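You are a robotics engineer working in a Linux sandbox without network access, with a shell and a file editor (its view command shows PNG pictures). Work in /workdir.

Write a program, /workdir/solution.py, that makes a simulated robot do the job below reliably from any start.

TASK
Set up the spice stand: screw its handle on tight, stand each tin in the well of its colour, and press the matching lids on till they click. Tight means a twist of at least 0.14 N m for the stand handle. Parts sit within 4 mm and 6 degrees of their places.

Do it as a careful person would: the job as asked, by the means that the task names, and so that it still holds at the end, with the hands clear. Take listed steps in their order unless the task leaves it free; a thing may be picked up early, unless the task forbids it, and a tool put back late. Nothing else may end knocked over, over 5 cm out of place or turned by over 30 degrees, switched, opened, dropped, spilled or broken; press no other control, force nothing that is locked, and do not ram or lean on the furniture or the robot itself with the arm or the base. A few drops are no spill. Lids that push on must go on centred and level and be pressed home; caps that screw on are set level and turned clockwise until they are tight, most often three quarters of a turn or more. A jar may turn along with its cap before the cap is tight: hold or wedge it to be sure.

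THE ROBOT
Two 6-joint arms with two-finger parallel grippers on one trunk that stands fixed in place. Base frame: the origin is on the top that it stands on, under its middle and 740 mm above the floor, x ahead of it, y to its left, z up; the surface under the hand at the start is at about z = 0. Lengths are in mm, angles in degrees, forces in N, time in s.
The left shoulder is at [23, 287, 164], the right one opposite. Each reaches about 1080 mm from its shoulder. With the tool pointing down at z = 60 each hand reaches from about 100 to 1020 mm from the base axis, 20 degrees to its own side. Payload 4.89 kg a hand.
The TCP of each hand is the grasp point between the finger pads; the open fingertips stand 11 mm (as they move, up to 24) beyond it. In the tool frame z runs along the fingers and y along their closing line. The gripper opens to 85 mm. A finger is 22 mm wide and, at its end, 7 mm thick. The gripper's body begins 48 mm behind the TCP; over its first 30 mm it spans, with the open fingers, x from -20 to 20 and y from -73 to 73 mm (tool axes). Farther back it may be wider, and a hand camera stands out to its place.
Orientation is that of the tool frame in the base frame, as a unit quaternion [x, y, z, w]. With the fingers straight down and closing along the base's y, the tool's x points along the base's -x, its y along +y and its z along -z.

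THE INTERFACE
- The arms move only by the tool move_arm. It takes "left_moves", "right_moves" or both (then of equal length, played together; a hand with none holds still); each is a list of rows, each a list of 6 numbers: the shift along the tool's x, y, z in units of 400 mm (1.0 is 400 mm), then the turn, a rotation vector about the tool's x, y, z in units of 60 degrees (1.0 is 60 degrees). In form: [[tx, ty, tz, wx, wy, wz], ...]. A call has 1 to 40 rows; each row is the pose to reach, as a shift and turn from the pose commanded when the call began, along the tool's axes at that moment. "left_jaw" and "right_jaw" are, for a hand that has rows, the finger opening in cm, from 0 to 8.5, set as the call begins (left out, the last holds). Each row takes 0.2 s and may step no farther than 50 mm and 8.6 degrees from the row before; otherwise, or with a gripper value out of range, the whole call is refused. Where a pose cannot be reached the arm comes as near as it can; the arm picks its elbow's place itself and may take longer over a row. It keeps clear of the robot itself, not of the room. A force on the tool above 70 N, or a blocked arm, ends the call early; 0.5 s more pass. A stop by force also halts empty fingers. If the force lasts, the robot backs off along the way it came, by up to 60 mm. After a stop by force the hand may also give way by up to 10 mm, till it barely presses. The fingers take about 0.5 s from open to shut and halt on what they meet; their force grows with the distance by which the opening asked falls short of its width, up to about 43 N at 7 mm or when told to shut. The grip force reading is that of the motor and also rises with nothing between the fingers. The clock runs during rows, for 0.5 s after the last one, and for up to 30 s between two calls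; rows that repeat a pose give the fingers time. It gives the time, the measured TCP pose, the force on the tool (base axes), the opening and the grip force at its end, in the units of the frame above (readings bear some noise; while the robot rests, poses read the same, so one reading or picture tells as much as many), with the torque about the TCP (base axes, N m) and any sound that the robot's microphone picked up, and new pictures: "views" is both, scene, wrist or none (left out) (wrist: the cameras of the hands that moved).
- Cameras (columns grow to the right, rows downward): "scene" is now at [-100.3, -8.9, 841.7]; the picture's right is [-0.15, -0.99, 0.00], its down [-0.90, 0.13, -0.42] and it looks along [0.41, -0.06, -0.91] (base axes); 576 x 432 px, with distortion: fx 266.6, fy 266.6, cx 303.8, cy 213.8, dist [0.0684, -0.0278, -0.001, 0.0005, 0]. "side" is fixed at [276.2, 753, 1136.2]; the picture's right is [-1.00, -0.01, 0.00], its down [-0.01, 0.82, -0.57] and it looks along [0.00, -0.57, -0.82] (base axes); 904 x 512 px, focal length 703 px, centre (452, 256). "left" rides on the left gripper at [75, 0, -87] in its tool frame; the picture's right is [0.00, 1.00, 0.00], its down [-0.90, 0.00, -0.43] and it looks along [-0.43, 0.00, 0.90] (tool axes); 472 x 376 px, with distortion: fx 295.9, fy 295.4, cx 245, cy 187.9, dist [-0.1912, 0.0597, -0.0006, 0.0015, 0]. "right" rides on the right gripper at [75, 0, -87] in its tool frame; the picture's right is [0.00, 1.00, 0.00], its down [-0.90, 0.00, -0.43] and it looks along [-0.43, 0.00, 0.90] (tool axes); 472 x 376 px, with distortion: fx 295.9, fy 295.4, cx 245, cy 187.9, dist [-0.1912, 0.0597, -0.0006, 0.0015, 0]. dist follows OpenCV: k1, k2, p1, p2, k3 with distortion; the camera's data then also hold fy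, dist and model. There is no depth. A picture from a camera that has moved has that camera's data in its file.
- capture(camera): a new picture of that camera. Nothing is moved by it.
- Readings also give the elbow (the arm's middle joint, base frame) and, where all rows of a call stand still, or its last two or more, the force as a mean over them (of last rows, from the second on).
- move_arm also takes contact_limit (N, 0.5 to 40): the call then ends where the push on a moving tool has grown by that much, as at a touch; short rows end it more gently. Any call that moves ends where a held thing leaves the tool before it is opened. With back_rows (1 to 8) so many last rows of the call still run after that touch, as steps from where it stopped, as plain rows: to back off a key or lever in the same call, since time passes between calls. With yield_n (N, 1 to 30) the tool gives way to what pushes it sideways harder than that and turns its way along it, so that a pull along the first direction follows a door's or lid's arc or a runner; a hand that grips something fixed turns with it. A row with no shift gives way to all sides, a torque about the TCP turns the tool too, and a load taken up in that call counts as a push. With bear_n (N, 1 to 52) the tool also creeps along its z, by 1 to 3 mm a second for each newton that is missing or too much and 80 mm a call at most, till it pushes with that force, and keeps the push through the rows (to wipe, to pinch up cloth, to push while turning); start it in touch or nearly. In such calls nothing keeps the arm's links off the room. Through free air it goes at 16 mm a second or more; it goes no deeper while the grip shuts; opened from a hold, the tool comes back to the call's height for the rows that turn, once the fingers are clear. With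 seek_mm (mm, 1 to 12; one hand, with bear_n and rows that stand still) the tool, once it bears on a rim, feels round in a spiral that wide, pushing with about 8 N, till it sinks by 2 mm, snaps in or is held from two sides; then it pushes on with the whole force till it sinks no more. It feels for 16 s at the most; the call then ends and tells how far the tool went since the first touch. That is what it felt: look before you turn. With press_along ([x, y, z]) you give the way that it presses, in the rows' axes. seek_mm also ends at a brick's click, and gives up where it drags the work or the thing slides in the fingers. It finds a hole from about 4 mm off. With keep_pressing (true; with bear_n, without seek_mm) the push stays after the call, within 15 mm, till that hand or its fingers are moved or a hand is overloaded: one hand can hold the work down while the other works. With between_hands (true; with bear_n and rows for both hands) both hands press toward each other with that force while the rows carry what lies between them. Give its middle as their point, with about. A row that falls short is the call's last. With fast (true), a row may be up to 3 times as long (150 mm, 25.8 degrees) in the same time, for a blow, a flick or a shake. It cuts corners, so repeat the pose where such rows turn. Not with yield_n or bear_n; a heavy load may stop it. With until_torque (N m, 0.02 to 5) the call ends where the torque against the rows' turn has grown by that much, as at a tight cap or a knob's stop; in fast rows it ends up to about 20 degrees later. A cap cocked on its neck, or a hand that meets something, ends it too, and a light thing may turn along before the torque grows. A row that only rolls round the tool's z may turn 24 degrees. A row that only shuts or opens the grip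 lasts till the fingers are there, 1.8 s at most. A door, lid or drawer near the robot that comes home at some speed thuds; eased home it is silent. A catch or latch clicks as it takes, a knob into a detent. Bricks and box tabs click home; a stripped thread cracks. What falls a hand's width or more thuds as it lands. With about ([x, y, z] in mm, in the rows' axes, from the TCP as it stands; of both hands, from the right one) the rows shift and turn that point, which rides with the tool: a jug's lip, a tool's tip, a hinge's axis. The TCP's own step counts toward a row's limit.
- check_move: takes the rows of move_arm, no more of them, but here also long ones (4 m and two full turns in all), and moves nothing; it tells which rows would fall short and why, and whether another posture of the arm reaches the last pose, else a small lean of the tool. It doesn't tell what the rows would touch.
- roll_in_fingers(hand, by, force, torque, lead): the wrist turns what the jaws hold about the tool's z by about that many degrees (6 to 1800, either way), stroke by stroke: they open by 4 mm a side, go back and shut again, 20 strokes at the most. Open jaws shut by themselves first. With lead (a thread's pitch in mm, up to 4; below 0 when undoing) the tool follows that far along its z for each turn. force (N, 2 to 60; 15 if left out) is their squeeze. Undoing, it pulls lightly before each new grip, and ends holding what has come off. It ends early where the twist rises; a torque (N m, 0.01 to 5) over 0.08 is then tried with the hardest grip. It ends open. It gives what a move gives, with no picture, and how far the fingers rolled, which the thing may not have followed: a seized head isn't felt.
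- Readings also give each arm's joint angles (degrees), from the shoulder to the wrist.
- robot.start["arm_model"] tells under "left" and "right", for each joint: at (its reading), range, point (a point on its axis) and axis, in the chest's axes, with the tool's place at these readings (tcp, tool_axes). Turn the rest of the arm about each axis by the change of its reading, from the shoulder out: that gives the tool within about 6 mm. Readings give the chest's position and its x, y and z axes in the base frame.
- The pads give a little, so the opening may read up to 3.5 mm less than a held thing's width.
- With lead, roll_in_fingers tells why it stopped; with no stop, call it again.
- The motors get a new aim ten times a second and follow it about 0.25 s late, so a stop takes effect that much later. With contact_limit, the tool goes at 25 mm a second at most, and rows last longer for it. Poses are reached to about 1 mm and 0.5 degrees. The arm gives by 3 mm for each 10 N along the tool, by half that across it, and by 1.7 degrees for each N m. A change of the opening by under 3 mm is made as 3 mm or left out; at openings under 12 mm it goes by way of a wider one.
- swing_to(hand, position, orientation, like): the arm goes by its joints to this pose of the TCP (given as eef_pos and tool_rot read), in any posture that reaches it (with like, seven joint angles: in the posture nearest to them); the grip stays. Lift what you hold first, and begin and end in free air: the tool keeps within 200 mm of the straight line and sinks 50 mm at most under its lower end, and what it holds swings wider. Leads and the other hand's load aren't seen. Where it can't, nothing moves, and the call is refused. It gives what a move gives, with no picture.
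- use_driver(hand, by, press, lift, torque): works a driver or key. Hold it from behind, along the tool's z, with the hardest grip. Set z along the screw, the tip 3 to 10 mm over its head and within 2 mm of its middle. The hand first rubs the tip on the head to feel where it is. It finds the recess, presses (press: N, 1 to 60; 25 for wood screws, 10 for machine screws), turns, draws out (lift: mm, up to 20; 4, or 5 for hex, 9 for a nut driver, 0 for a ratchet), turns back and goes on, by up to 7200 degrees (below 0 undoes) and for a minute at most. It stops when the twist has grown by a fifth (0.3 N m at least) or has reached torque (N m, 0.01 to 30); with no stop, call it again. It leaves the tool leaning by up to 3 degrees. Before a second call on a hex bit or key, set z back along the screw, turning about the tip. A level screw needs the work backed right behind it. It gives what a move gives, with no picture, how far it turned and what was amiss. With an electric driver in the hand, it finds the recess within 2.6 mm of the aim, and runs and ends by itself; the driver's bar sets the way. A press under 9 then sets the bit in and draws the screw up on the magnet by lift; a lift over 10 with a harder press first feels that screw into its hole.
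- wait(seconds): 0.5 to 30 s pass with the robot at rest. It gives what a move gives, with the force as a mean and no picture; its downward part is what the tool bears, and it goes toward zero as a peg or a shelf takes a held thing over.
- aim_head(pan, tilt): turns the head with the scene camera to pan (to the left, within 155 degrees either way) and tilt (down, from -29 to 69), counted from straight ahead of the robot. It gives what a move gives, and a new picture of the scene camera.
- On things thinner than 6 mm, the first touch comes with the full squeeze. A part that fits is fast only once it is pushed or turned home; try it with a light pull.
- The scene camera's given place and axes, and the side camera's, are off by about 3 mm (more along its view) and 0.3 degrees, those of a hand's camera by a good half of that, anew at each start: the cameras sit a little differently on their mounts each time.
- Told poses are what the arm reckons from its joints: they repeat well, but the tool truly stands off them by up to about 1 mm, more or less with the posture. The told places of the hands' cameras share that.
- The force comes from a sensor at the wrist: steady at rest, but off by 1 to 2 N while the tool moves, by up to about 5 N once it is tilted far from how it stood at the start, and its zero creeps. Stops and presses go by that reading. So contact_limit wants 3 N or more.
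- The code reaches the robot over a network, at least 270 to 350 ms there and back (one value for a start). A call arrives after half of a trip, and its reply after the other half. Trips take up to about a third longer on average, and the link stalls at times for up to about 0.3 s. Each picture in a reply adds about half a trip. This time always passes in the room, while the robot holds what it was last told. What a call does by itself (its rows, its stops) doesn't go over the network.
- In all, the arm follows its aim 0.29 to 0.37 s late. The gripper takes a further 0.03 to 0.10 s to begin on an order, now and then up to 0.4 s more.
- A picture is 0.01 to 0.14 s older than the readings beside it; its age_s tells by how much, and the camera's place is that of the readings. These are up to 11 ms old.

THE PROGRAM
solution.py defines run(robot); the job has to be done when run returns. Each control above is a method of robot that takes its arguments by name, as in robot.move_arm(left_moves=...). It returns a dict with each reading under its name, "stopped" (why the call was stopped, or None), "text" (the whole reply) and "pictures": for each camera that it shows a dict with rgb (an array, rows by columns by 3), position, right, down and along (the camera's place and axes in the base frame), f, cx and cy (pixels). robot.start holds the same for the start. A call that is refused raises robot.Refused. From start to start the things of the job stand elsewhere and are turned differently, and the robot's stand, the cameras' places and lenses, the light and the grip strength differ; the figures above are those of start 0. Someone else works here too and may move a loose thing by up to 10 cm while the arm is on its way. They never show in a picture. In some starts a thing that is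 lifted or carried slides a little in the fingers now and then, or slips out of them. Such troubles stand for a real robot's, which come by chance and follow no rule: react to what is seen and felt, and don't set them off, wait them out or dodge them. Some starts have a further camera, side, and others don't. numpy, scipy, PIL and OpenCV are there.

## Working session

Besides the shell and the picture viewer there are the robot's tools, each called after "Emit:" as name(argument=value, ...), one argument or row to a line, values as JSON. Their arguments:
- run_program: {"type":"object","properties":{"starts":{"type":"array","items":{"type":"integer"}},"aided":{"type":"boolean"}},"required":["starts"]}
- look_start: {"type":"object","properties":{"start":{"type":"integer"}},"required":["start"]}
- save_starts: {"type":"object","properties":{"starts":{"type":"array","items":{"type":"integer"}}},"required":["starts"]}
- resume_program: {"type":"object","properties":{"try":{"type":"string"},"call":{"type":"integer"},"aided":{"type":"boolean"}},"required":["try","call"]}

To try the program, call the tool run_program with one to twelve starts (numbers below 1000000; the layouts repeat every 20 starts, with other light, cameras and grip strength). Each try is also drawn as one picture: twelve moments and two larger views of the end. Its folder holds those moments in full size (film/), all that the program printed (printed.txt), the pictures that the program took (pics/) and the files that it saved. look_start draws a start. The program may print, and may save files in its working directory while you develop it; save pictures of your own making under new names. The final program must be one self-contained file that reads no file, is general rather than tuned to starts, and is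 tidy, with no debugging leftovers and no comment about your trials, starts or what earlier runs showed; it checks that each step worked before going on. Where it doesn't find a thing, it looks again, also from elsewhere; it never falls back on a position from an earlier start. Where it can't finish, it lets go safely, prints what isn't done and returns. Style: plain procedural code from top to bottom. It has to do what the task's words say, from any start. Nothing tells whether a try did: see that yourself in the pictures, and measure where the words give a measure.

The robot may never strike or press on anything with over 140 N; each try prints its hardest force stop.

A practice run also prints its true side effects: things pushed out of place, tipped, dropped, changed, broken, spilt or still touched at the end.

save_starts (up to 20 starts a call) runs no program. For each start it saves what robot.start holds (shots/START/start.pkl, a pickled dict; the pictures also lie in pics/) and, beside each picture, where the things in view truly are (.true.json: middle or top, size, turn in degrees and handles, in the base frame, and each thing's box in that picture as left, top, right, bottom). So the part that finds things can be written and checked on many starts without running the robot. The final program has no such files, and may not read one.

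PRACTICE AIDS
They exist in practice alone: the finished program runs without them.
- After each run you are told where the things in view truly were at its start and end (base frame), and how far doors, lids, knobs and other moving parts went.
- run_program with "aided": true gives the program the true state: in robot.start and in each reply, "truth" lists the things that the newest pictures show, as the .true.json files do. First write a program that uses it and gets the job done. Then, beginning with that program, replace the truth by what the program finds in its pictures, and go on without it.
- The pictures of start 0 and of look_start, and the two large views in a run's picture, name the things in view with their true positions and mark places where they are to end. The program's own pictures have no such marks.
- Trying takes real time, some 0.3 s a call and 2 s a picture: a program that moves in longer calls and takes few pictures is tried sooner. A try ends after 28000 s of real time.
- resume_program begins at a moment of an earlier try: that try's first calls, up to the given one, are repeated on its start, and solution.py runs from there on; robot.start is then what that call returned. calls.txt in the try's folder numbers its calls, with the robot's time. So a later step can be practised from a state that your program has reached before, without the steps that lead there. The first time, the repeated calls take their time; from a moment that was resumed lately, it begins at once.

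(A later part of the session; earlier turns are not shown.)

```bash
cd /workdir && cat src/35_find.py
```

```text
# ---------------------------------------------------------------- finding things

def grid(xs, ys):
    x, y = np.meshgrid(xs, ys, indexing='ij')
    return np.stack([x, y, 0 * x], -1).reshape(-1, 3).astype(float)


def softened(views, blur):
    """The views with their edges smeared over about so many mm of the table."""
    return [dict(view, edges=cv2.GaussianBlur(view['edges'] * view['clear'][..., None], (0, 0),
                                              blur * view['focal'][0] / view['pose'][2, 3])) for view in views]


def agreement(thing, views, shifts, step):
    """For each shift of the thing: the length of its lines that edges bear out, and the length in view."""
    borne, seen = np.zeros((2, len(shifts)))
    for view in views:
        points, across, length = lines_of(thing, view, step)
        pixels = project(view, points)
        nx, ny = unit(project(view, points + across) - pixels).T
        if np.abs(shifts).max() < 50:
            pixels = pixels + np.tensordot(shifts, project(view, points + np.eye(3)[:, None]) - pixels, 1)
        else:
            pixels = project(view, points + shifts[:, None])
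        clear = sample(view['clear'], pixels) * length
        edges = sample(view['edges'], pixels)
        borne += dot(clear, edges[..., 0] * (nx * nx - ny * ny) + edges[..., 1] * 2 * nx * ny)
        seen += clear.sum(-1)
    return borne, seen


def support(thing, views):
    """The share of the thing's lines that edges bear out, and the length of line in view."""
    borne, seen = agreement(thing, views, np.zeros((1, 3)), 3)
    return borne[0] / max(seen[0], 1), seen[0]


def sweep_for(thing, views, shifts, yaws, blur):
    """The best of these shifts and turns of a thing that stands flat."""
    soft = softened(views, blur)
    scores = [agreement(dict(thing, yaw=yaw), soft, shifts, 4 * blur)[0] for yaw in yaws]
    best, k = np.unravel_index(np.argmax(scores), np.shape(scores))
    return dict(thing, at=thing['at'] + shifts[k], yaw=yaws[best])


def find_flat(kind, at, views, reach_x, reach_y, yaws):
    """Find the board, the leaflet or the stand within reach of a place."""
    thing = {'kind': kind, 'at': np.array(at, float), 'axis': Z, 'yaw': 0.0}
    thing = sweep_for(thing, views, grid(np.arange(-reach_x, reach_x + 1, 8), np.arange(-reach_y, reach_y + 1, 8)), yaws, 6)
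    near = np.arange(-12, 13, 3)
    thing = sweep_for(thing, views, grid(near, near), thing['yaw'] + np.linspace(-1, 1, 7) * (yaws[1] - yaws[0]), 2.5)
    return fit(thing, views, STANDING)


def rim_points(part):
    ring = heading(np.arange(0, 360, 7.5))
    return apply(pose_of(part), np.vstack([ring * r + Z * h for h, r in OUTLINE[part['kind']]]))


def rest_heights(job, part, shifts):
    """How far the part has to rise at each shift to rest on the table or the board."""
    points = rim_points(part)[::1 if len(shifts) == 1 else 3] + shifts[:, None]
    return (ground(job, points) - points[..., 2]).max(-1)


def ways_to_lie(kind):
    rings = {'tin': ((0, 360, 360), (18, 360, 45), (90, 180, 15)), 'lid': ((0, 360, 360), (20, 360, 45)),
             'handle': ((0, 360, 360), (90, 360, 10))}[kind]
    return [heading(yaw) * np.sin(np.radians(tilt)) + Z * np.cos(np.radians(tilt))
            for tilt, span, step in rings for yaw in range(0, span, step)]


def levelled(job, part):
    """The part standing or lying level on the ground, whichever it is nearer to."""
    upright = abs(part['axis'][2]) > 0.7
    axis = Z * np.sign(part['axis'][2]) if upright else unit(part['axis'] * [1, 1, 0])
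    height = HEIGHT[part['kind']] / 2 if upright else RADIUS[part['kind']] - (part['kind'] == 'handle')
    under = ground(job, middle(part) + 3 * heading(np.arange(0, 360, 90))).max()
    centre = middle(part) * [1, 1, 0] + Z * (under + height)
    return dict(part, at=centre - axis * HEIGHT[part['kind']] / 2, axis=axis)


def leaning(job, part):
    """The part as it would rest partly on the table and partly on the board's edge."""
    if abs(part['axis'][2]) > 0.7:
        gaps = gap_to_board(job['board'], middle(part) + np.array([0 * X, X, Y]))
        tilts = np.radians(np.arange(8, 36, 0.5))
        foot_beyond = gaps[0] - HEIGHT[part['kind']] / 2 * np.sin(tilts)
        tilt = tilts[np.abs(foot_beyond * np.tan(tilts) + RADIUS[part['kind']] * np.sin(tilts) - BOARD_TOP).argmin()]
        axis = np.sign(part['axis'][2]) * (Z * np.cos(tilt) + unit(np.r_[gaps[1:] - gaps[0], 0]) * np.sin(tilt))
        part = dict(part, at=middle(part) - axis * HEIGHT[part['kind']] / 2, axis=axis)
    return dict(part, at=part['at'] + Z * rest_heights(job, part, np.zeros((1, 3))))


def settle(job, part, views):
    """Fit a loose part: as level, as leaning on the board's edge, or, if the pictures clearly show that, any way."""
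    tilted = loose = fit(part, views, LOOSE)
    level = fit(levelled(job, loose), views, STANDING)
    overhang, upright = gap_to_board(job['board'], middle(level)), abs(level['axis'][2]) > 0.7
    choices = [(0, loose), (0.03 if upright and 5 < overhang < RADIUS[part['kind']] - 5 else 0.15, level)]
    if abs(overhang) < 50:
        for _ in range(3):
            tilted = fit(leaning(job, tilted), views, (10, 10, 0.01, 1, 1, 1) if upright else RESTING, (3, 2))
        points = rim_points(tilted)
        over = gap_to_board(job['board'], points) < 1
        if points[:, 2].min() < 3 and (points[over, 2] < BOARD_TOP + 3).any() and gap_to_board(job['board'], middle(tilted)) > -3 - 50 * (not upright):
            choices.append((0.15, tilted))
    return max(choices, key=lambda choice: choice[0] + support(choice[1], views)[0])[1]


def try_part(job, name, spot, views, soft):
    """The pose near this spot in which a part of this name, or of this kind, suits the pictures best."""
    kind = kind_of(name)
    near = np.arange(-12, 13) * 3.0 if kind == 'handle' else np.arange(-7, 8) * 3.0
    shifts, guesses = grid(near, near), []
    for axis in ways_to_lie(kind):
        part = {'kind': kind, 'name': name, 'at': spot - axis * HEIGHT[kind] / 2, 'axis': axis}
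        part['at'] = part['at'] + Z * rest_heights(job, part, shifts[:1] * 0)[0]
        if abs(gap_to_board(job['board'], spot)) < 70 or level_gap(spot, job['stand']['at']) < STAND_RADIUS + 50:
            shifts[:, 2] = rest_heights(job, part, shifts * [1, 1, 0])
        elif 0.5 < axis[2] < 1:
            continue
        borne, seen = agreement(part, soft, shifts, 6)
        score = borne - 0.15 * seen
        guesses.append((score.max(), dict(part, at=part['at'] + shifts[score.argmax()])))
    best = [part for _, part in sorted(guesses, key=lambda guess: -guess[0])[:2]]
    if kind == 'handle':
        best += [reversed_part(part) for part in best if part['axis'][2] < 0.5]
    return max((settle(job, part, views) for part in best), key=lambda part: evidence(part, views))


def unlike(rgb, tint):
    """How far a colour lies from a tint, in units of the usual spread; nothing if it wasn't seen."""
    if rgb is None:
        return 0.0
    light = rgb.mean()
    own = np.log(light + 1e-3), (rgb[0] - rgb[1]) / (light + 0.15), (rgb[1] - rgb[2]) / (light + 0.15)
    return np.linalg.norm((np.array(own) - tint) / TINT_SPREAD)


def likeness(part, views):
    """How well the pictures bear out the part, and the length of its lines in view. The handle's brass foot counts too."""
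    share, seen = support(part, views)
    foot = side_colour(part, views, (2, 3.5, 5)) if part['kind'] == 'handle' else None
    return share if foot is None else share + 0.1 * np.clip(2.6 - unlike(foot, BRASS), -1.2, 1), seen


def evidence(part, views):
    share, seen = likeness(part, views)
    return (share - 0.22) * seen


def on_the_table(job, views, known):
    """The views with the leaflet, the stand and the known parts blanked out."""
    leaflet = np.array([(x, y, z) for x, z in ((0, 0), (LEAFLET_LEAN, LEAFLET_TOP), (LEAFLET_DEPTH, 0)) for y in (-LEAFLET_HALF, LEAFLET_HALF)])
    leaflet = apply(pose_of(job['leaflet']), straight_lines(leaflet[[0, 1, 3, 2, 0, 4, 2, 3, 5, 1]], 30)[0])
    stand = job['stand']['at'] + np.vstack([heading(np.arange(0, 360, 10)) * STAND_RADIUS + Z * z for z in (0, 22)])
    views = [clear_of(view, known) for view in views]
    for view in views:
        cover(view, view['clear'], leaflet, 4)
        cover(view, view['clear'], stand, 3)
    return views


def plan_map(job, views, layer, height):
    """The mean over the views of a layer of their pictures, laid out over the table; also the cells' places."""
    cells = job['board']['at'] + grid(np.arange(-360, 340, CELL), np.arange(-760, 760, CELL)).reshape(700 // CELL, -1, 3)
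    total, count = 0, 0
    for view in views:
        pixels = project(view, cells + height * Z)
        clear = sample(view['clear'], pixels)
        total, count = total + clear * sample(layer(view).astype(np.float32), pixels), count + clear
    return (total / (count + 0.3)).astype(np.float32), cells


def disc(radius):
    return cv2.getStructuringElement(cv2.MORPH_ELLIPSE, (2 * round(radius / CELL) + 1,) * 2)


def greenness(view):
    rgb = cv2.GaussianBlur(view['rgb'], (0, 0), 1) / view['white']
    return rgb[..., 1] > 1.12 * rgb[..., 0]


def find_cloth(job, views):
    """The napkin, as upright rods to keep clear of."""
    green, cells = plan_map(job, views, greenness, 15)
    area = cv2.morphologyEx(((green > 0.35) & (gap_to_board(job['board'], cells) > 0)).astype(np.uint8), cv2.MORPH_CLOSE, disc(16))
    _, labels, stats, _ = cv2.connectedComponentsWithStats(area)
    area = area * (stats[labels, cv2.CC_STAT_AREA] * CELL ** 2 > 6000)
    depth, rods = cv2.distanceTransform(area, cv2.DIST_L2, 5) * CELL, []
    while depth.max() > 6:
        at, radius = cells.reshape(-1, 3)[depth.argmax()], depth.max()
        rods.append(rod(at, at + Z * min(20 + 1.5 * radius, 80), radius + 2))
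        depth[np.linalg.norm(cells - at, axis=-1) < radius + 8] = 0
    return rods


def busyness(view):
    """How much the edges differ from the grain of the surface around them."""
    clear = view['clear'].astype(np.float32)
    grain = cv2.blur(view['edges'] * clear[..., None], (61, 61)) / (cv2.blur(clear, (61, 61))[..., None] + 1e-3)
    return np.linalg.norm(cv2.GaussianBlur(view['edges'], (0, 0), 1.5) - grain, axis=-1) ** 2


def find_parts(job, views):
    """The parts that lie about, apart from the known ones."""
    views = on_the_table(job, views, job['parts'].values())
    bare = [dict(view, clear=view['clear'].copy()) for view in views]
    for view in bare:
        outline = project(view, lines_of(job['board'], view, 20)[0]).clip(-2000, 2000)
        cv2.polylines(view['clear'], [outline.round().astype(np.int32)], True, 0, int(7000 / view['pose'][2, 3] / 2) + 4)
    busy, cells = plan_map(job, bare, busyness, 20)
    if job['clutter']:
        busy[gap_to_rods(cells + 10 * Z, np.array(job['clutter'])) < 14] = 0
    found, misses = [], 0
    while misses < 10:
        level = cv2.filter2D(busy, -1, disc(32) / disc(32).sum())
        spot = cells.reshape(-1, 3)[level.argmax()]
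        if level.max() < 0.025:
            break
        near = sorted(views, key=lambda view: -glimpse(view, spot))[:4]
        near = [view for view in near if glimpse(view, spot) > 0]
        soft = softened(near, 1.8)
        part = max((try_part(job, kind, spot, near, soft) for kind in HEIGHT), key=lambda part: evidence(part, near))
        busy[np.linalg.norm(cells - spot, axis=-1) < 22] = 0
        share, seen = likeness(part, near)
        if share > 0.35 and seen > 110 * min(len(views), 2):
            found.append(part)
            busy[gap_to_rods(cells + middle(part)[2] * Z, np.array(part_rods(part))) < 20] = 0
            views = [clear_of(view, [part]) for view in views]
        else:
            misses += 1
    return found


def find_on_stand(job, name, views):
    """Look for a part that has fallen onto the stand. Returns whether it is there."""
    kind, near = kind_of(name), np.arange(-105, 106, 42)
    views = [clear_of(view, [part for part in job['parts'].values() if part['kind'] == kind]) for view in views]
    soft, found = softened(views, 1.8), []
    for spot in job['stand']['at'] * [1, 1, 0] + grid(near, near):
        part = try_part(job, name, spot, views, soft)
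        share, seen = likeness(part, views)
        sunk = rest_heights(job, part, np.zeros((1, 3)))[0]
        if share > 0.45 and seen > 150 * len(views) and -5 < sunk < 16 and has_colour(part, views):
            found.append(part)
    if found:
        job['parts'][name] = right_way_round(max(found, key=lambda part: evidence(part, views)), views)
    return bool(found)


def glimpse(view, spot):
    """How well the view shows the surroundings of a spot."""
    points = spot + 20 * Z + np.vstack([heading(np.arange(0, 360, 30)) * r for r in (10, 35)])
    return sample(view['clear'], project(view, points)[None]).mean() / np.linalg.norm(spot - view['pose'][:3, 3])


def board_white(job, view):
    """The board's colour in this view, to judge other colours by."""
    points = apply(pose_of(job['board']), grid(np.arange(-140, 141, 14), np.arange(-340, 341, 14)) + BOARD_TOP * Z)
    pixels = project(view, points)[None]
    colours = sample(view['rgb'], pixels)[sample(view['clear'], pixels) > 0]
    colours = colours[(colours.min(-1) > 0.7 * colours.max(-1)) & (colours.max(-1) > 90)]
    return np.median(colours, 0) if len(colours) > 20 else job['white'][view['hand']]


def unhidden(job, views, part):
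    """The views with the known parts blanked out that are nearer to the camera than this one."""
    others = [other for other in job['parts'].values() if np.linalg.norm(middle(other) - middle(part)) > 12]
    return [clear_of(view, [other for other in others if np.linalg.norm(middle(other) - view['pose'][:3, 3])
                            < np.linalg.norm(middle(part) - view['pose'][:3, 3])]) for view in views]


def colour_costs(part, views):
    """For each colour, how unlike it a tin or a lid looks."""
    face = face_colour(top_of(part), part['axis'], views)
    if part['kind'] == 'lid':
        face = face_colour(part['at'], -part['axis'], views) if face is None else face
        return np.array([unlike(face, PAINT[colour]) for colour in COLOURS])
    band = side_colour(part, views, (19, 23, 27, 31, 35))
    weight = 1.0 if band is None else 0.4 * (part['axis'][2] > 0.7)
    return np.array([unlike(band, PAINT[colour]) + weight * unlike(face, SPICE[colour]) for colour in COLOURS]) / (weight + (band is not None))


def has_colour(part, views):
    if part['kind'] == 'handle':
        return True
    costs = colour_costs(part, views)
    return costs[COLOURS.index(colour_of(part['name']))] < costs.min() + 2


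def right_way_round(part, views):
    """The tin with its top at the end that shows spice rather than steel."""
    if part['kind'] != 'tin':
        return part
    spicy = []
    for at, normal in ((top_of(part), part['axis']), (part['at'], -part['axis'])):
        face = face_colour(at, normal, views)
        spicy.append(min(unlike(face, tint) for tint in STEEL) - unlike(face, SPICE[colour_of(part['name'])]))
    return reversed_part(part) if spicy[1] - spicy[0] > (1.2 if part['axis'][2] > 0.7 else 0.3) else part


def name_parts(job, views, found, names):
    """Enter the found parts under those of the names that suit them best."""
    costs = np.full((len(found), len(names)), 99.0)
    for k, part in enumerate(found):
        mine = unhidden(job, views, part)
        colours = colour_costs(part, mine) if part['kind'] != 'handle' else None
        for j, name in enumerate(names):
            if kind_of(name) == part['kind']:
                costs[k, j] = 0 if colours is None else colours[COLOURS.index(colour_of(name))]
                costs[k, j] += 8 * max(0.5 - likeness(part, mine)[0], 0) + (name in job['parts'])
    for k, j in zip(*linear_sum_assignment(np.minimum(costs, 4.5))):
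        if costs[k, j] < 4.5:
            job['parts'][names[j]] = right_way_round(dict(found[k], name=names[j]), views)


def take_stock(job, views):
    """Forget the loose parts that are no longer where they were, and look for those that are missing."""
    unsure = []
    for name in NAMES:
        part = job['parts'].get(name)
        if name in job['placed'] or name == job['held']:
            continue
        if part is not None:
            mine = unhidden(job, views, part)
            share, seen = likeness(part, mine)
            if seen > 120 and share < 0.33:
                job['parts'][name] = settle(job, part, mine)
                if likeness(job['parts'][name], mine)[0] < 0.3:
                    del job['parts'][name]
        if name not in job['parts'] or seen < 120:
            unsure.append(name)
    if any(name not in job['parts'] for name in unsure):
        name_parts(job, views, find_parts(job, views), unsure)


def find_stand(job, views, near, reach):
    """The stand, turned so that its wells have the colours that are seen."""
    stand = find_flat('stand', near, views, reach, reach, np.arange(0, 60, 12.0))
    floors = [face_colour(well(stand, colour), Z, views) for colour in COLOURS]
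    costs = [sum(unlike(floors[(k + turns) % 6], PAINT[colour]) for k, colour in enumerate(COLOURS)) for turns in range(6)]
    return dict(stand, yaw=stand['yaw'] - 60 * int(np.argmin(costs)))


def follow_stand(job, stand):
    """Note the stand's new place; what is on it has gone with it."""
    motion = pose_of(stand) @ np.linalg.inv(pose_of(job['stand']))
    job['stand'] = stand
    for name in job['placed']:
        job['parts'][name] = moved(motion, job['parts'][name])


def in_hand(view, part):
    """The pose of a held part, which may have slid or swivelled between the pads."""
    tool, near = view['tool'], np.arange(-15, 15.1, 1.5)
    shifts = grid(near, near)[:, [0, 2, 1]] @ tool[:3, :3].T
    pads = tool @ shift(Z * (fingertip(view['opening']) - 8))
    soft = [dict(view, edges=cv2.GaussianBlur(view['edges'], (0, 0), 1.5))]
    guesses = []
    for swivel in range(-28, 29, 4):
        guess = moved(pads @ turn(Y, swivel) @ np.linalg.inv(pads), part)
        borne, seen = agreement(guess, soft, shifts, 3)
        score = (borne - 0.1 * seen).reshape(len(near), 3, -1)
        for band in range(3):
            best = shifts.reshape(len(near), 3, -1, 3)[:, band].reshape(-1, 3)[score[:, band].argmax()]
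            guesses.append((score[:, band].max(), dict(guess, at=guess['at'] + best)))
    guesses = sorted(guesses, key=lambda guess: -guess[0])[:12]
    choices = [fit(guess, [view], (4, 0.7, 4, 0.3, 4, 0.3), (3, 2, 2), tool) for _, guess in guesses]
    choices.append(fit(part, [view], (2, 1, 0.5, 0.15, 0.2, 0.2), axes=tool))
    worth = [support(choice, [view])[0] - 0.002 * angle(choice['axis'], part['axis']) for choice in choices]
    worth[-1] += 0.06
    return choices[int(np.argmax(worth))]
```

```bash
cd /workdir && cat src/40_plan.py
```

```text
# ---------------------------------------------------------------- choosing poses

def ranked(job, hands, stages, cost, skip=()):
    """Candidates, best first, as (hand, where the other arm waits, number). Each stage is (poses, opening)."""
    found = []
    for rank, hand in enumerate(hands):
        roll = np.abs(joints_for(hand, stages[0][0]) - joints_for(hand, tool_pose(job, hand)))[:, 5]
        for spot in range(len(PARKING[hand])):
            room = np.full(len(cost), 15.0)
            for poses, opening in stages:
                alive = np.flatnonzero(room > 0)
                room[alive] = np.minimum(room[alive], clearance(job, hand, poses[alive], opening, skip, parking_pose(OTHER[hand], spot)))
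            score = room - cost - np.nan_to_num(roll) - 5 * rank - 2 * (spot > 0)
            found += [(score[k], hand, spot, k) for k in np.flatnonzero(room > 0)]
            if room.max() >= 15:
                break
        if found and max(found)[0] > 10:
            break
    return [entry[1:] for entry in sorted(found, reverse=True)]


def hands_for(at):
    return ('left', 'right') if at[1] > 0 else ('right', 'left')


def park(job, hand, spot=0):
    return travel(job, hand, parking_pose(hand, spot))


def make_way(job, hand, spot):
    """Send the other arm to its waiting place; this hand steps back first if it is in the way."""
    return park(job, OTHER[hand], spot) or (park(job, hand) and park(job, OTHER[hand], spot))


def go_to_best(job, choices, poses, opening=None):
    """Go to the pose of the best choice that can be got to. Returns its hand and number, or None."""
    loaded = job['held']
    for hand, spot, k in choices[:6]:
        if make_way(job, hand, spot) and travel(job, hand, poses[k], opening):
            return hand, k
        if loaded and not holds(job, hand):
            break
    return None


def grip_width(kind, slant):
    height = (GRIP_ON_TOP[kind] if slant == 0 else GRIP_ASKEW[kind])[0]
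    return 2 * np.interp(height, *OUTLINE[kind].T)


def grasps(part, slant):
    """Tool poses that hold the part, the tool slanted from the part's axis with the camera toward its top."""
    kind = part['kind']
    height, beyond = GRIP_ON_TOP[kind] if slant == 0 else GRIP_ASKEW[kind]
    grip = shift(Z * height) @ turn(Y, 180 + slant) @ shift(Z * (beyond - fingertip(grip_width(kind, slant))))
    return frame(part['at'], part['axis']) @ turn(Z, np.arange(0, 360, 10.0)) @ grip


def plan_grasp(job, name, part, slant, hands, near=None):
    """The grasps of a part, the jaws' opening for them, and the choices among them; near is a pose to keep to."""
    poses = grasps(part if part['axis'][2] > -0.7 else reversed_part(part), slant)
    cost = 25 * np.abs(poses[:, 2, 1]) + 99 * (poses[:, 2, 2] > -0.4)
    if near is not None:
        cost += np.linalg.norm(difference(near, poses)[1], axis=1) / 5
    width = grip_width(part['kind'], slant)
    for opening in (width + 18, width + 10):
        stages = [(poses, opening), (poses, width), (poses @ shift(-25 * Z), opening), (poses @ shift(-75 * Z), opening)]
        choices = [choice for choice in ranked(job, hands, stages, cost, [name]) if cost[choice[2]] < 99]
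        if choices:
            break
    return poses, opening, choices


def slants_for(part):
    """The slants at which to take a part that can't be taken from its top, the handiest first."""
    return (60, 67, 75, 90, 105) if abs(part['axis'][2]) < 0.7 else (60, 45, 30)


def free_spots(job, size, near):
    """Level places with room for something of this radius, the handiest first."""
    spots = grid(np.arange(150, 600, 25), np.arange(-575, 576, 25))
    spots[:, 2] = ground(job, spots)
    things = fixed_rods(job) + stand_rods(job) + [r for part in job['parts'].values() for r in part_rods(part)]
    things += [rod(SHOULDER * [1, side, 0], SHOULDER * [1, side, 1], 170) for side in SIDE.values()]
    room = np.minimum(gap_to_rods(spots + 15 * Z, np.array(things)), gap_to_leaflet(job['leaflet'], spots)) - size
    edge = gap_to_board(job['board'], spots)
    cost = np.linalg.norm(spots - near, axis=1) / 12 - np.minimum(room, 80) / 2.5 + 12 * (edge > 0)
    good = np.flatnonzero((room > 22) & (np.abs(edge) > size + 6) & (in_plan(job['board'], spots)[:, 0] < 250))
    return spots[good[np.argsort(cost[good])]]


def placings(load, at, lying=False):
    """Tool poses that put the held part at this place, upright or lying, turned every way."""
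    tool = np.linalg.inv(frame(load['at'], load['axis']))
    if lying:
        tools = shift([-HEIGHT[load['kind']] / 2, 0, RADIUS[load['kind']]]) @ turn(Y, 90) @ turn(Z, [0, 180]) @ tool
        tool = tools[np.argmin(tools[:, 2, 2])]
    return shift(at) @ turn(Z, np.arange(0, 360, 10.0)) @ tool


def plan_set_down(job, hand, lying):
    """Poses and choices for setting the held part down where it can then be taken from its top, or toward it."""
    load, opening = job['load'][hand], opening_of(job, hand)
    size = np.hypot(RADIUS[load['kind']], HEIGHT[load['kind']] / 2 * lying)
    for spot in free_spots(job, size, tool_pose(job, hand)[:3, 3])[:40]:
        poses = placings(load, spot, lying)
        stages = [(poses, opening + 16), (shift(25 * Z) @ poses, opening), (poses @ shift(-60 * Z), opening + 16)]
        choices = ranked(job, [hand], stages, np.zeros(len(poses)))
        later = dict(job, load=dict.fromkeys(SIDE))
        for rank, choice in enumerate(choices[:6 if lying else 1]):
            if plan_grasp(later, job['held'], moved(poses[choice[2]], load), 60 * lying, hands_for(spot))[2]:
                return poses, [choice] if lying else choices
    return None, []


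def camera_pose(at, yaw, pitch):
    """The tool pose that has the camera at this place, leaning from straight down by the pitch."""
    return shift(at) @ turn(Z, yaw) @ turn(Y, 180 + CAMERA_LEAN - pitch) @ shift(-CAMERA_AT)
```

```bash
cd /workdir && head -c 29000 src/50_work.py
```

```text
# ---------------------------------------------------------------- looking about

def look(job, hand):
    view = view_of(job, hand, job['robot'].capture(camera=hand)['pictures'][hand])
    view['white'] = job['white'][hand] = board_white(job, view)
    return view


def look_past_load(job, hand):
    """A view with whatever the hand holds measured afresh and blanked out."""
    view = look(job, hand)
    if not holds(job, hand):
        return view
    tool = tool_pose(job, hand)
    part = in_hand(view, moved(tool, job['load'][hand]))
    job['load'][hand] = moved(np.linalg.inv(tool), part)
    return clear_of(view, [part])


def look_down_on(job, hands, spot, height):
    """A view of a spot from above, or None if no hand can get there."""
    poses = []
    for pitch in (0, 20, 35):
        for yaw in range(-180, 180, 30):
            poses.append(camera_pose(spot + height * Z - height * np.tan(np.radians(pitch)) * heading(yaw) * 0.6, yaw, pitch))
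    poses = np.array(poses)
    arrived = go_to_best(job, ranked(job, hands, [(poses, 85)], np.repeat([0.0, 1, 3], 12)), poses)
    return arrived and look_past_load(job, arrived[0])


def survey(job):
    """Find the board, the leaflet and the stand, calibrate both cameras, and find the parts. Returns whether that worked."""
    for hand in SIDE:
        start = tool_pose(job, hand)
        slide(job, hand, shift([min(410 - start[0, 3], 0), 0, 300 - start[2, 3]]) @ start)
    views = []
    for offset in ((0, 0, 0), (-50, 60, -30)):
        for hand, side in SIDE.items():
            make_way(job, hand, 0)
            for x, y, z, pitch in OVERVIEWS:
                if travel(job, hand, camera_pose(np.add((x, y, z), offset) * (1, side, 1), 0, pitch)):
                    views.append(look(job, hand))
        board = find_flat('board', (340, 0, 0), views, 96, 160, np.arange(-8, 9, 2.0))
        for view in views:
            view['white'] = board_white(dict(job, board=board), view)
        stand = find_stand(job, views, board['at'] + BOARD_TOP * Z, 136)
        if min(support(board, views)[0], support(stand, views)[0]) > 0.4:
            break
    else:
        return False
    job.update(board=board, stand=stand)
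    job['leaflet'] = dict(find_flat('leaflet', board['at'] + 188 * X, views, 16, 160, np.arange(-9, 10, 3.0)), half=LEAFLET_HALF)
    for hand in ('right', 'left'):
        close = [view for view in views if view['hand'] == hand][-1:]
        make_way(job, hand, 0)
        for yaw in (-90, 0, 90):
            if travel(job, hand, shift(stand['at'] + 155 * Z) @ turn(Z, yaw) @ turn(Y, 180) @ shift(10 * X)):
                close.append(look(job, hand))
        job['stand'] = calibrate(job, hand, close)
    for view in views:
        view['pose'] = view['told'] @ job['mount'][view['hand']]
    job['board'] = fit(board, views, STANDING)
    job['clutter'] = find_cloth(job, on_the_table(job, views, []))
    take_stock(job, views)
    return True


def search(job, name, near):
    """Look for a part: round about a place first, then on the stand, then all over the table. Returns whether it was found."""
    stand = job['stand']['at']
    spots = sorted(grid((180, 400, 560), np.arange(-560, 561, 225)) + stand * Y, key=lambda spot: level_gap(spot, near))
    for spot in [near * [1, 1, 0], stand] + spots:
        places = [(spot, 330), (spot - 70 * np.sign(spot[1]) * Y, 300)][:1 if any(spot is other for other in spots) else 2]
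        views = [view for view in (look_down_on(job, hands_for(spot), *place) for place in places) if view]
        if views:
            check_stand(job, views)
            take_stock(job, views)
        if name in job['parts'] or (views and level_gap(spot, stand) < STAND_RADIUS + 50 and find_on_stand(job, name, views)):
            return True
    return False


def check_stand(job, views):
    """Measure the stand again if it is in view; find it anew if it has moved. Returns whether it was seen."""
    bare = [clear_of(view, job['parts'].values()) for view in views]
    stand = fit(job['stand'], bare, (3, 3, 0.01, 0.001, 0.001, 3))
    share, seen = support(stand, bare)
    if share < 0.3 and seen > 300:
        stand = find_stand(job, views, job['stand']['at'], 120)
        share, seen = support(stand, views)
    if share < (0.3 if seen > 300 else 0.5) or seen < 120:
        return False
    follow_stand(job, stand)
    return True


def examine(job, name, views):
    """Measure a loose part from close by. If the last view doesn't show it, it is forgotten. Returns whether it was there."""
    known = job['parts'].pop(name)
    mine = unhidden(job, views, known)
    last = mine[-1:]
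    afresh = try_part(job, name, middle(known) * [1, 1, 0], last, softened(last, 1.8))
    if known['kind'] != 'handle' and afresh['axis'] @ known['axis'] < 0:
        afresh = reversed_part(afresh)
    part = max((settle(job, known, last), afresh), key=lambda part: evidence(part, last))
    share, seen = likeness(part, last)
    if share < 0.35 or seen < 60 or not has_colour(part, last):
        return False
    if len(views) > 1 and np.linalg.norm(middle(part) - middle(known)) < 4:
        part = max((settle(job, guess, mine) for guess in (known, part)), key=lambda part: evidence(part, mine))
    job['parts'][name] = right_way_round(part, last)
    return True


# ---------------------------------------------------------------- taking and setting down

def holds(job, hand):
    """Whether the hand still holds its part; if that has slipped out, note where."""
    if job['load'][hand] is not None and opening_of(job, hand) < job['width'] - 4:
        job['last'][job['held']] = middle(moved(tool_pose(job, hand), job['load'][hand]))
        job['load'][hand], job['held'] = None, None
    return job['load'][hand] is not None


def let_go(job, hand, spare):
    """Open the jaws on the held part and note where it stands."""
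    if holds(job, hand):
        part = job['parts'][job['held']] = moved(tool_pose(job, hand), job['load'][hand])
        job['last'][job['held']] = middle(part)
        job['load'][hand], job['held'] = None, None
        set_jaw(job, hand, job['width'] + spare)


def back_off(job, hand, distance):
    slide(job, hand, tool_pose(job, hand) @ shift(-distance * Z))


def pick(job, name, slant):
    """Take a part at this slant, measuring it twice on the way down, and lift it. Returns the hand that holds it, or None."""
    hands, near = hands_for(job['parts'][name]['at']), None
    for _ in range(4):
        poses, opening, choices = plan_grasp(job, name, job['parts'][name], slant, hands, near)
        arrived = go_to_best(job, choices, poses @ shift(-75 * Z), opening)
        if not arrived:
            return None
        hand, near, views = arrived[0], poses[arrived[1]], []
        for height in (38, 0):
            views.append(look(job, hand))
            before = job['parts'][name]
            examine(job, name, views)
            take_stock(job, views[-1:])
            part = job['parts'].get(name)
            same = part is not None and angle(part['axis'], before['axis']) < 45
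            poses, opening, choices = plan_grasp(job, name, part, slant, [hand], near) if same else (None, 0, [])
            if not choices or not alike(near, poses[choices[0][2]], 12, 25):
                break
            near = poses[choices[0][2]]
            if height == 0:
                return grip(job, hand, name, near, opening, grip_width(kind_of(name), slant))
            way_in = [*line(tool_pose(job, hand), near @ shift(-65 * Z)), near @ shift(-height * Z)]
            if move(job, hand, way_in, opening):
                break
        if len(views) > 1:
            back_off(job, hand, 40)
        if not same:
            return None
    return None


def grip(job, hand, name, grasp, opening, width):
    """Go down round the part, shut the jaws and lift it. Returns the hand if it holds the part."""
    slide(job, hand, grasp @ shift(-34 * Z), opening=opening)
    slide(job, hand, grasp, 5, contact_limit=5)
    if alike(tool_pose(job, hand), grasp, 3.5, 4):
        set_jaw(job, hand, 0)
        if abs(opening_of(job, hand) - width) < 3.5:
            load = moved(np.linalg.inv(tool_pose(job, hand)), job['parts'].pop(name))
            axis = unit(load['axis'] * [1, 0, 1])
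            load.update(at=middle(load) * [1, 0, 1] - axis * HEIGHT[load['kind']] / 2, axis=axis)
            load.pop('sunk', None)
            job['load'][hand], job['held'], job['width'] = load, name, opening_of(job, hand)
            slide(job, hand, shift(30 * Z) @ tool_pose(job, hand))
            if not holds(job, hand):
                return None
            look_past_load(job, hand)
            return hand
        set_jaw(job, hand, opening)
    back_off(job, hand, 60)
    return None


def carried_to(job, hand, at):
    """The pose, nearest to the present one, in which the held part stands upright at this place."""
    tool = tool_pose(job, hand)
    part = moved(tool, job['load'][hand])
    return shift(at) @ turn(unit(np.cross(part['axis'], Z)), angle(part['axis'], Z)) @ shift(-part['at']) @ tool


def set_down(job, hand):
    """Set the held part down on a free spot: upright if the hand can do that, else lying."""
    for lying in (False, True, False):
        poses, choices = plan_set_down(job, hand, lying) if holds(job, hand) else (None, [])
        arrived = go_to_best(job, choices, shift(25 * Z) @ poses) if choices else None
        if arrived and holds(job, hand):
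            goal = poses[arrived[1]]
            spot = moved(goal, job['load'][hand])['at']
            look_past_load(job, hand)
            if not lying:
                goal = carried_to(job, hand, spot)
                slide(job, hand, shift(20 * Z) @ goal)
            if not slide(job, hand, shift(6 * Z) @ goal, 5, contact_limit=4):
                slide(job, hand, shift(-6 * Z) @ goal, 1, contact_limit=3)
            break
    else:
        if holds(job, hand):
            slide(job, hand, shift(-tool_pose(job, hand)[2, 3] * Z) @ tool_pose(job, hand), 3, contact_limit=4)
    if holds(job, hand):
        let_go(job, hand, 14)
        back_off(job, hand, 60)


def slant_for(job, name, tried=()):
    """The handiest slant at which the part can be taken, or None."""
    part = job['parts'][name]
    slants = [s for s in (0,) * bool(part['axis'][2] > 0.7) + slants_for(part) if s not in tried]
    return next((s for s in slants if plan_grasp(job, name, part, s, hands_for(part['at']))[2]), None)


def make_room(job, name):
    """Move a loose part away that lies close to this one. If there is none, allow the fingers nearer to the soft napkin."""
    gaps = {other: level_gap(middle(part), middle(job['parts'][name])) for other, part in job['parts'].items()}
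    for other in sorted(gaps, key=gaps.get)[1:]:
        slant = slant_for(job, other) if gaps[other] < 80 and other not in job['placed'] else None
        if slant is not None:
            hand = pick(job, other, slant)
            if hand:
                set_down(job, hand)
            return
    job['clutter'] = [r - np.array([0, 0, 5, 0, 0, 0, 0, 7, 0]) for r in job['clutter'] if r[7] > 7]


def fetch(job, name):
    """Get the part into a hand, held from its top; find it and stand it up first if need be. Returns the hand, or None."""
    failures = []
    for _ in range(10):
        if name not in job['parts']:
            failures = []
            if not search(job, name, job['last'].get(name, job['stand']['at'])):
                return None
        job['last'][name] = middle(job['parts'][name])
        slant = slant_for(job, name, [s for s in failures if failures.count(s) > 1])
        if slant is None:
            make_room(job, name)
            failures = []
            continue
        hand = pick(job, name, slant)
        if hand and slant == 0:
            return hand
        failures = [] if hand else failures + [slant]
        if hand:
            set_down(job, hand)
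    return None


# ---------------------------------------------------------------- putting together

def tin_for(name):
    return name.replace('lid', 'tin')


def seat_of(job, name):
    """Where the part's foot comes to rest: on the well's floor, round its tin, or on the start of the stud's thread."""
    if name == 'handle':
        return job['stand']['at'] + (STUD_HEIGHT - ENTRY['handle']) * Z
    colour, kind = name.split()
    return well(job['stand'], colour) if kind == 'tin' else top_of(job['parts'][tin_for(name)]) - ENTRY['lid'] * Z


def measure_seat(job, name, views):
    """Measure the stand, and for a lid its tin. Returns whether the seat was seen."""
    stand_seen = check_stand(job, views)
    if kind_of(name) != 'lid':
        return stand_seen
    tin = job['parts'][tin_for(name)]
    mine = unhidden(job, views, tin)
    tin = fit(tin, mine, SEATED)
    share, seen = support(tin, mine)
    if share < 0.35 or seen < 50:
        return False
    job['parts'][tin_for(name)] = tin
    return True


def bring_over(job, hand, name):
    """Carry the part to above its seat and look at both. Returns that view, or None."""
    entry = ENTRY[kind_of(name)]
    for _ in range(4):
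        seat, load = seat_of(job, name), job['load'][hand]
        poses = placings(load, seat)
        stages = [(shift(rise * Z) @ poses, job['width'] + 12) for rise in (0, 25, entry + 55)]
        turned = [(poses @ turn(Z, degrees), job['width'] + 12) for degrees in (-45, 45) if name == 'handle']
        choices = ranked(job, [hand], stages + turned, np.zeros(len(poses)), ['stand', tin_for(name)])
        arrived = go_to_best(job, choices, stages[-1][0])
        if not holds(job, hand) or not arrived:
            return None
        view = look_past_load(job, hand)
        if not measure_seat(job, name, [view]):
            wide = look_down_on(job, [hand], job['stand']['at'], 330)
            if not holds(job, hand) or not wide or not check_stand(job, [wide]):
                return None
        elif np.linalg.norm(seat_of(job, name) - seat) < 5 and angle(load['axis'], job['load'][hand]['axis']) < 5:
            return view
    return None


def short_of_seat(job, hand, name):
    return (moved(tool_pose(job, hand), job['load'][hand])['at'] - seat_of(job, name))[2]


def feel_round(job, hand):
    """Bear lightly on the rim and go round in a small spiral, so that the held part slips in."""
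    steps = np.arange(32)
    radii = np.clip(np.minimum((steps - 4) * 0.22, (31 - steps) * 0.7), 0, 2.6)
    move(job, hand, tool_pose(job, hand) @ shift(heading(steps * 50) * radii[:, None]), bear_n=3)


def insert(job, hand, name):
    """Line the part up and lower it gently onto its seat. Returns whether it got there."""
    entry = ENTRY[kind_of(name)]
    for _ in range(4):
        above = bring_over(job, hand, name)
        if not above:
            return False
        slide(job, hand, carried_to(job, hand, seat_of(job, name) + (entry + 10) * Z))
        if not holds(job, hand):
            return False
        seat = seat_of(job, name)
        if not measure_seat(job, name, [above, look_past_load(job, hand)]) or level_gap(seat, seat_of(job, name)) > 5:
            continue
        goal = carried_to(job, hand, seat_of(job, name))
        slide(job, hand, shift((entry + 2.5) * Z) @ goal)
        if kind_of(name) != 'lid' and holds(job, hand):
            slide(job, hand, shift(-4 * Z) @ goal, 1, contact_limit=3)
        if holds(job, hand) and short_of_seat(job, hand, name) > 4:
            feel_round(job, hand)
        if not holds(job, hand):
            return False
        if -3 < short_of_seat(job, hand, name) < 4.5:
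            return True
        slide(job, hand, shift(20 * Z) @ tool_pose(job, hand))
        if not holds(job, hand):
            return False
    return False


def twist_on(job, hand):
    """The torque, in N m, with which the hand turns its load clockwise."""
    return job['now'][hand + '_moment'][2]


def screw_tight(job, hand):
    """Turn the handle home and then tighten it with the hardest grip. Returns whether the twist got high enough."""
    for _ in range(8):
        if command(job, 'roll_in_fingers', hand=hand, by=240, force=20, torque=0.2, lead=PITCH):
            break
    set_jaw(job, hand, 0)
    twists = []
    for _ in range(14):
        move(job, hand, [tool_pose(job, hand) @ turn(Z, 3)] * 3)
        twists.append(twist_on(job, hand))
        if len(twists) > 1 and np.mean(twists[-2:]) > 2 * TIGHT:
            return True
    return np.median(twists[-7:]) > TIGHT


def press_home(job, hand, lid):
    """Press a lid that sits level on its tin down with the shut fingers. Returns whether it clicked."""
    above = shift(top_of(lid) + (fingertip(0) + 4) * Z)
    above[:3, :3] = tool_pose(job, hand)[:3, :3]
    job['heard'] = ''
    for force in (32, 40):
        slide(job, hand, above, opening=0)
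        slide(job, hand, shift(-26 * Z) @ above, 1, contact_limit=force)
        clicked = 'snap' in job['heard'] or 'click' in job['heard']
        if clicked:
            break
    slide(job, hand, shift(45 * Z) @ above)
    return clicked


def in_place(job, name, views):
    """Measure a part that was put on the stand. Returns whether it is seen to sit where it belongs."""
    part = job['parts'][name]
    mine = unhidden(job, views, part)
    level = fit(part, mine, SEATED)
    share = support(level, mine)[0]
    if share < max(0.3, support(fit(part, mine, LOOSE), mine)[0] - 0.15) or np.linalg.norm(level['at'] - part['at']) > 4:
        return False
    job['parts'][name] = level
    return True


def put_on(job, hand, name):
    """Fit the held part to the stand. Returns whether it is seen to be in place, and tight or clicked home."""
    if not insert(job, hand, name):
        set_down(job, hand)
        return False
    seat, kind = seat_of(job, name), kind_of(name)
    tight = kind == 'handle' and screw_tight(job, hand)
    let_go(job, hand, 11)
    job['parts'][name] = {'kind': kind, 'name': name, 'at': seat - THREAD * Z * (kind == 'handle'), 'axis': Z}
    if kind == 'tin':
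        job['parts'][name]['sunk'] = ENTRY['tin']
    job['placed'].add(name)
    for rise in (70, 50):
        slide(job, hand, shift(rise * Z) @ tool_pose(job, hand))
        views = [look(job, hand)]
        check_stand(job, views)
        if in_place(job, name, views):
            return press_home(job, hand, job['parts'][name]) if kind == 'lid' else tight or kind == 'tin'
    if not tight:
        job['placed'].remove(name)
    return False


def next_part(job, done, tries):
    """The first part in the task's order that can still be fitted, or None."""
    return next((name for name in NAMES if name not in job['placed'] and tries.count(name) < 4
                 and (kind_of(name) != 'lid' or tin_for(name) in done)), None)


def run(robot):
    job = {'robot': robot, 'now': robot.start, 'heard': '', 'parts': {}, 'last': {}, 'placed': set(), 'clutter': [],
           'held': None, 'width': 0.0, 'load': dict.fromkeys(SIDE), 'stand': None,
           'board': {'kind': 'board', 'at': np.array([310.0, 0, 0]), 'axis': Z, 'yaw': 0.0},
           'leaflet': {'at': np.array([470.0, 0, 0]), 'yaw': 0.0, 'half': 400},
           'mount': {hand: np.eye(4) for hand in SIDE}, 'white': {hand: np.full(3, 190.0) for hand in SIDE}}
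    done, tries = [], []
    name = survey(job) and 'handle'
    while name:
        hand = fetch(job, name)
        tries += [name] * (1 if hand else 2)
        if hand and put_on(job, hand, name):
            done.append(name)
        name = next_part(job, done, tries)
    for hand in SIDE:
        park(job, hand)
    print('Not done: ' + ', '.join(name for name in NAMES if name not in done) if len(done) < len(NAMES) else 'All done.')
```

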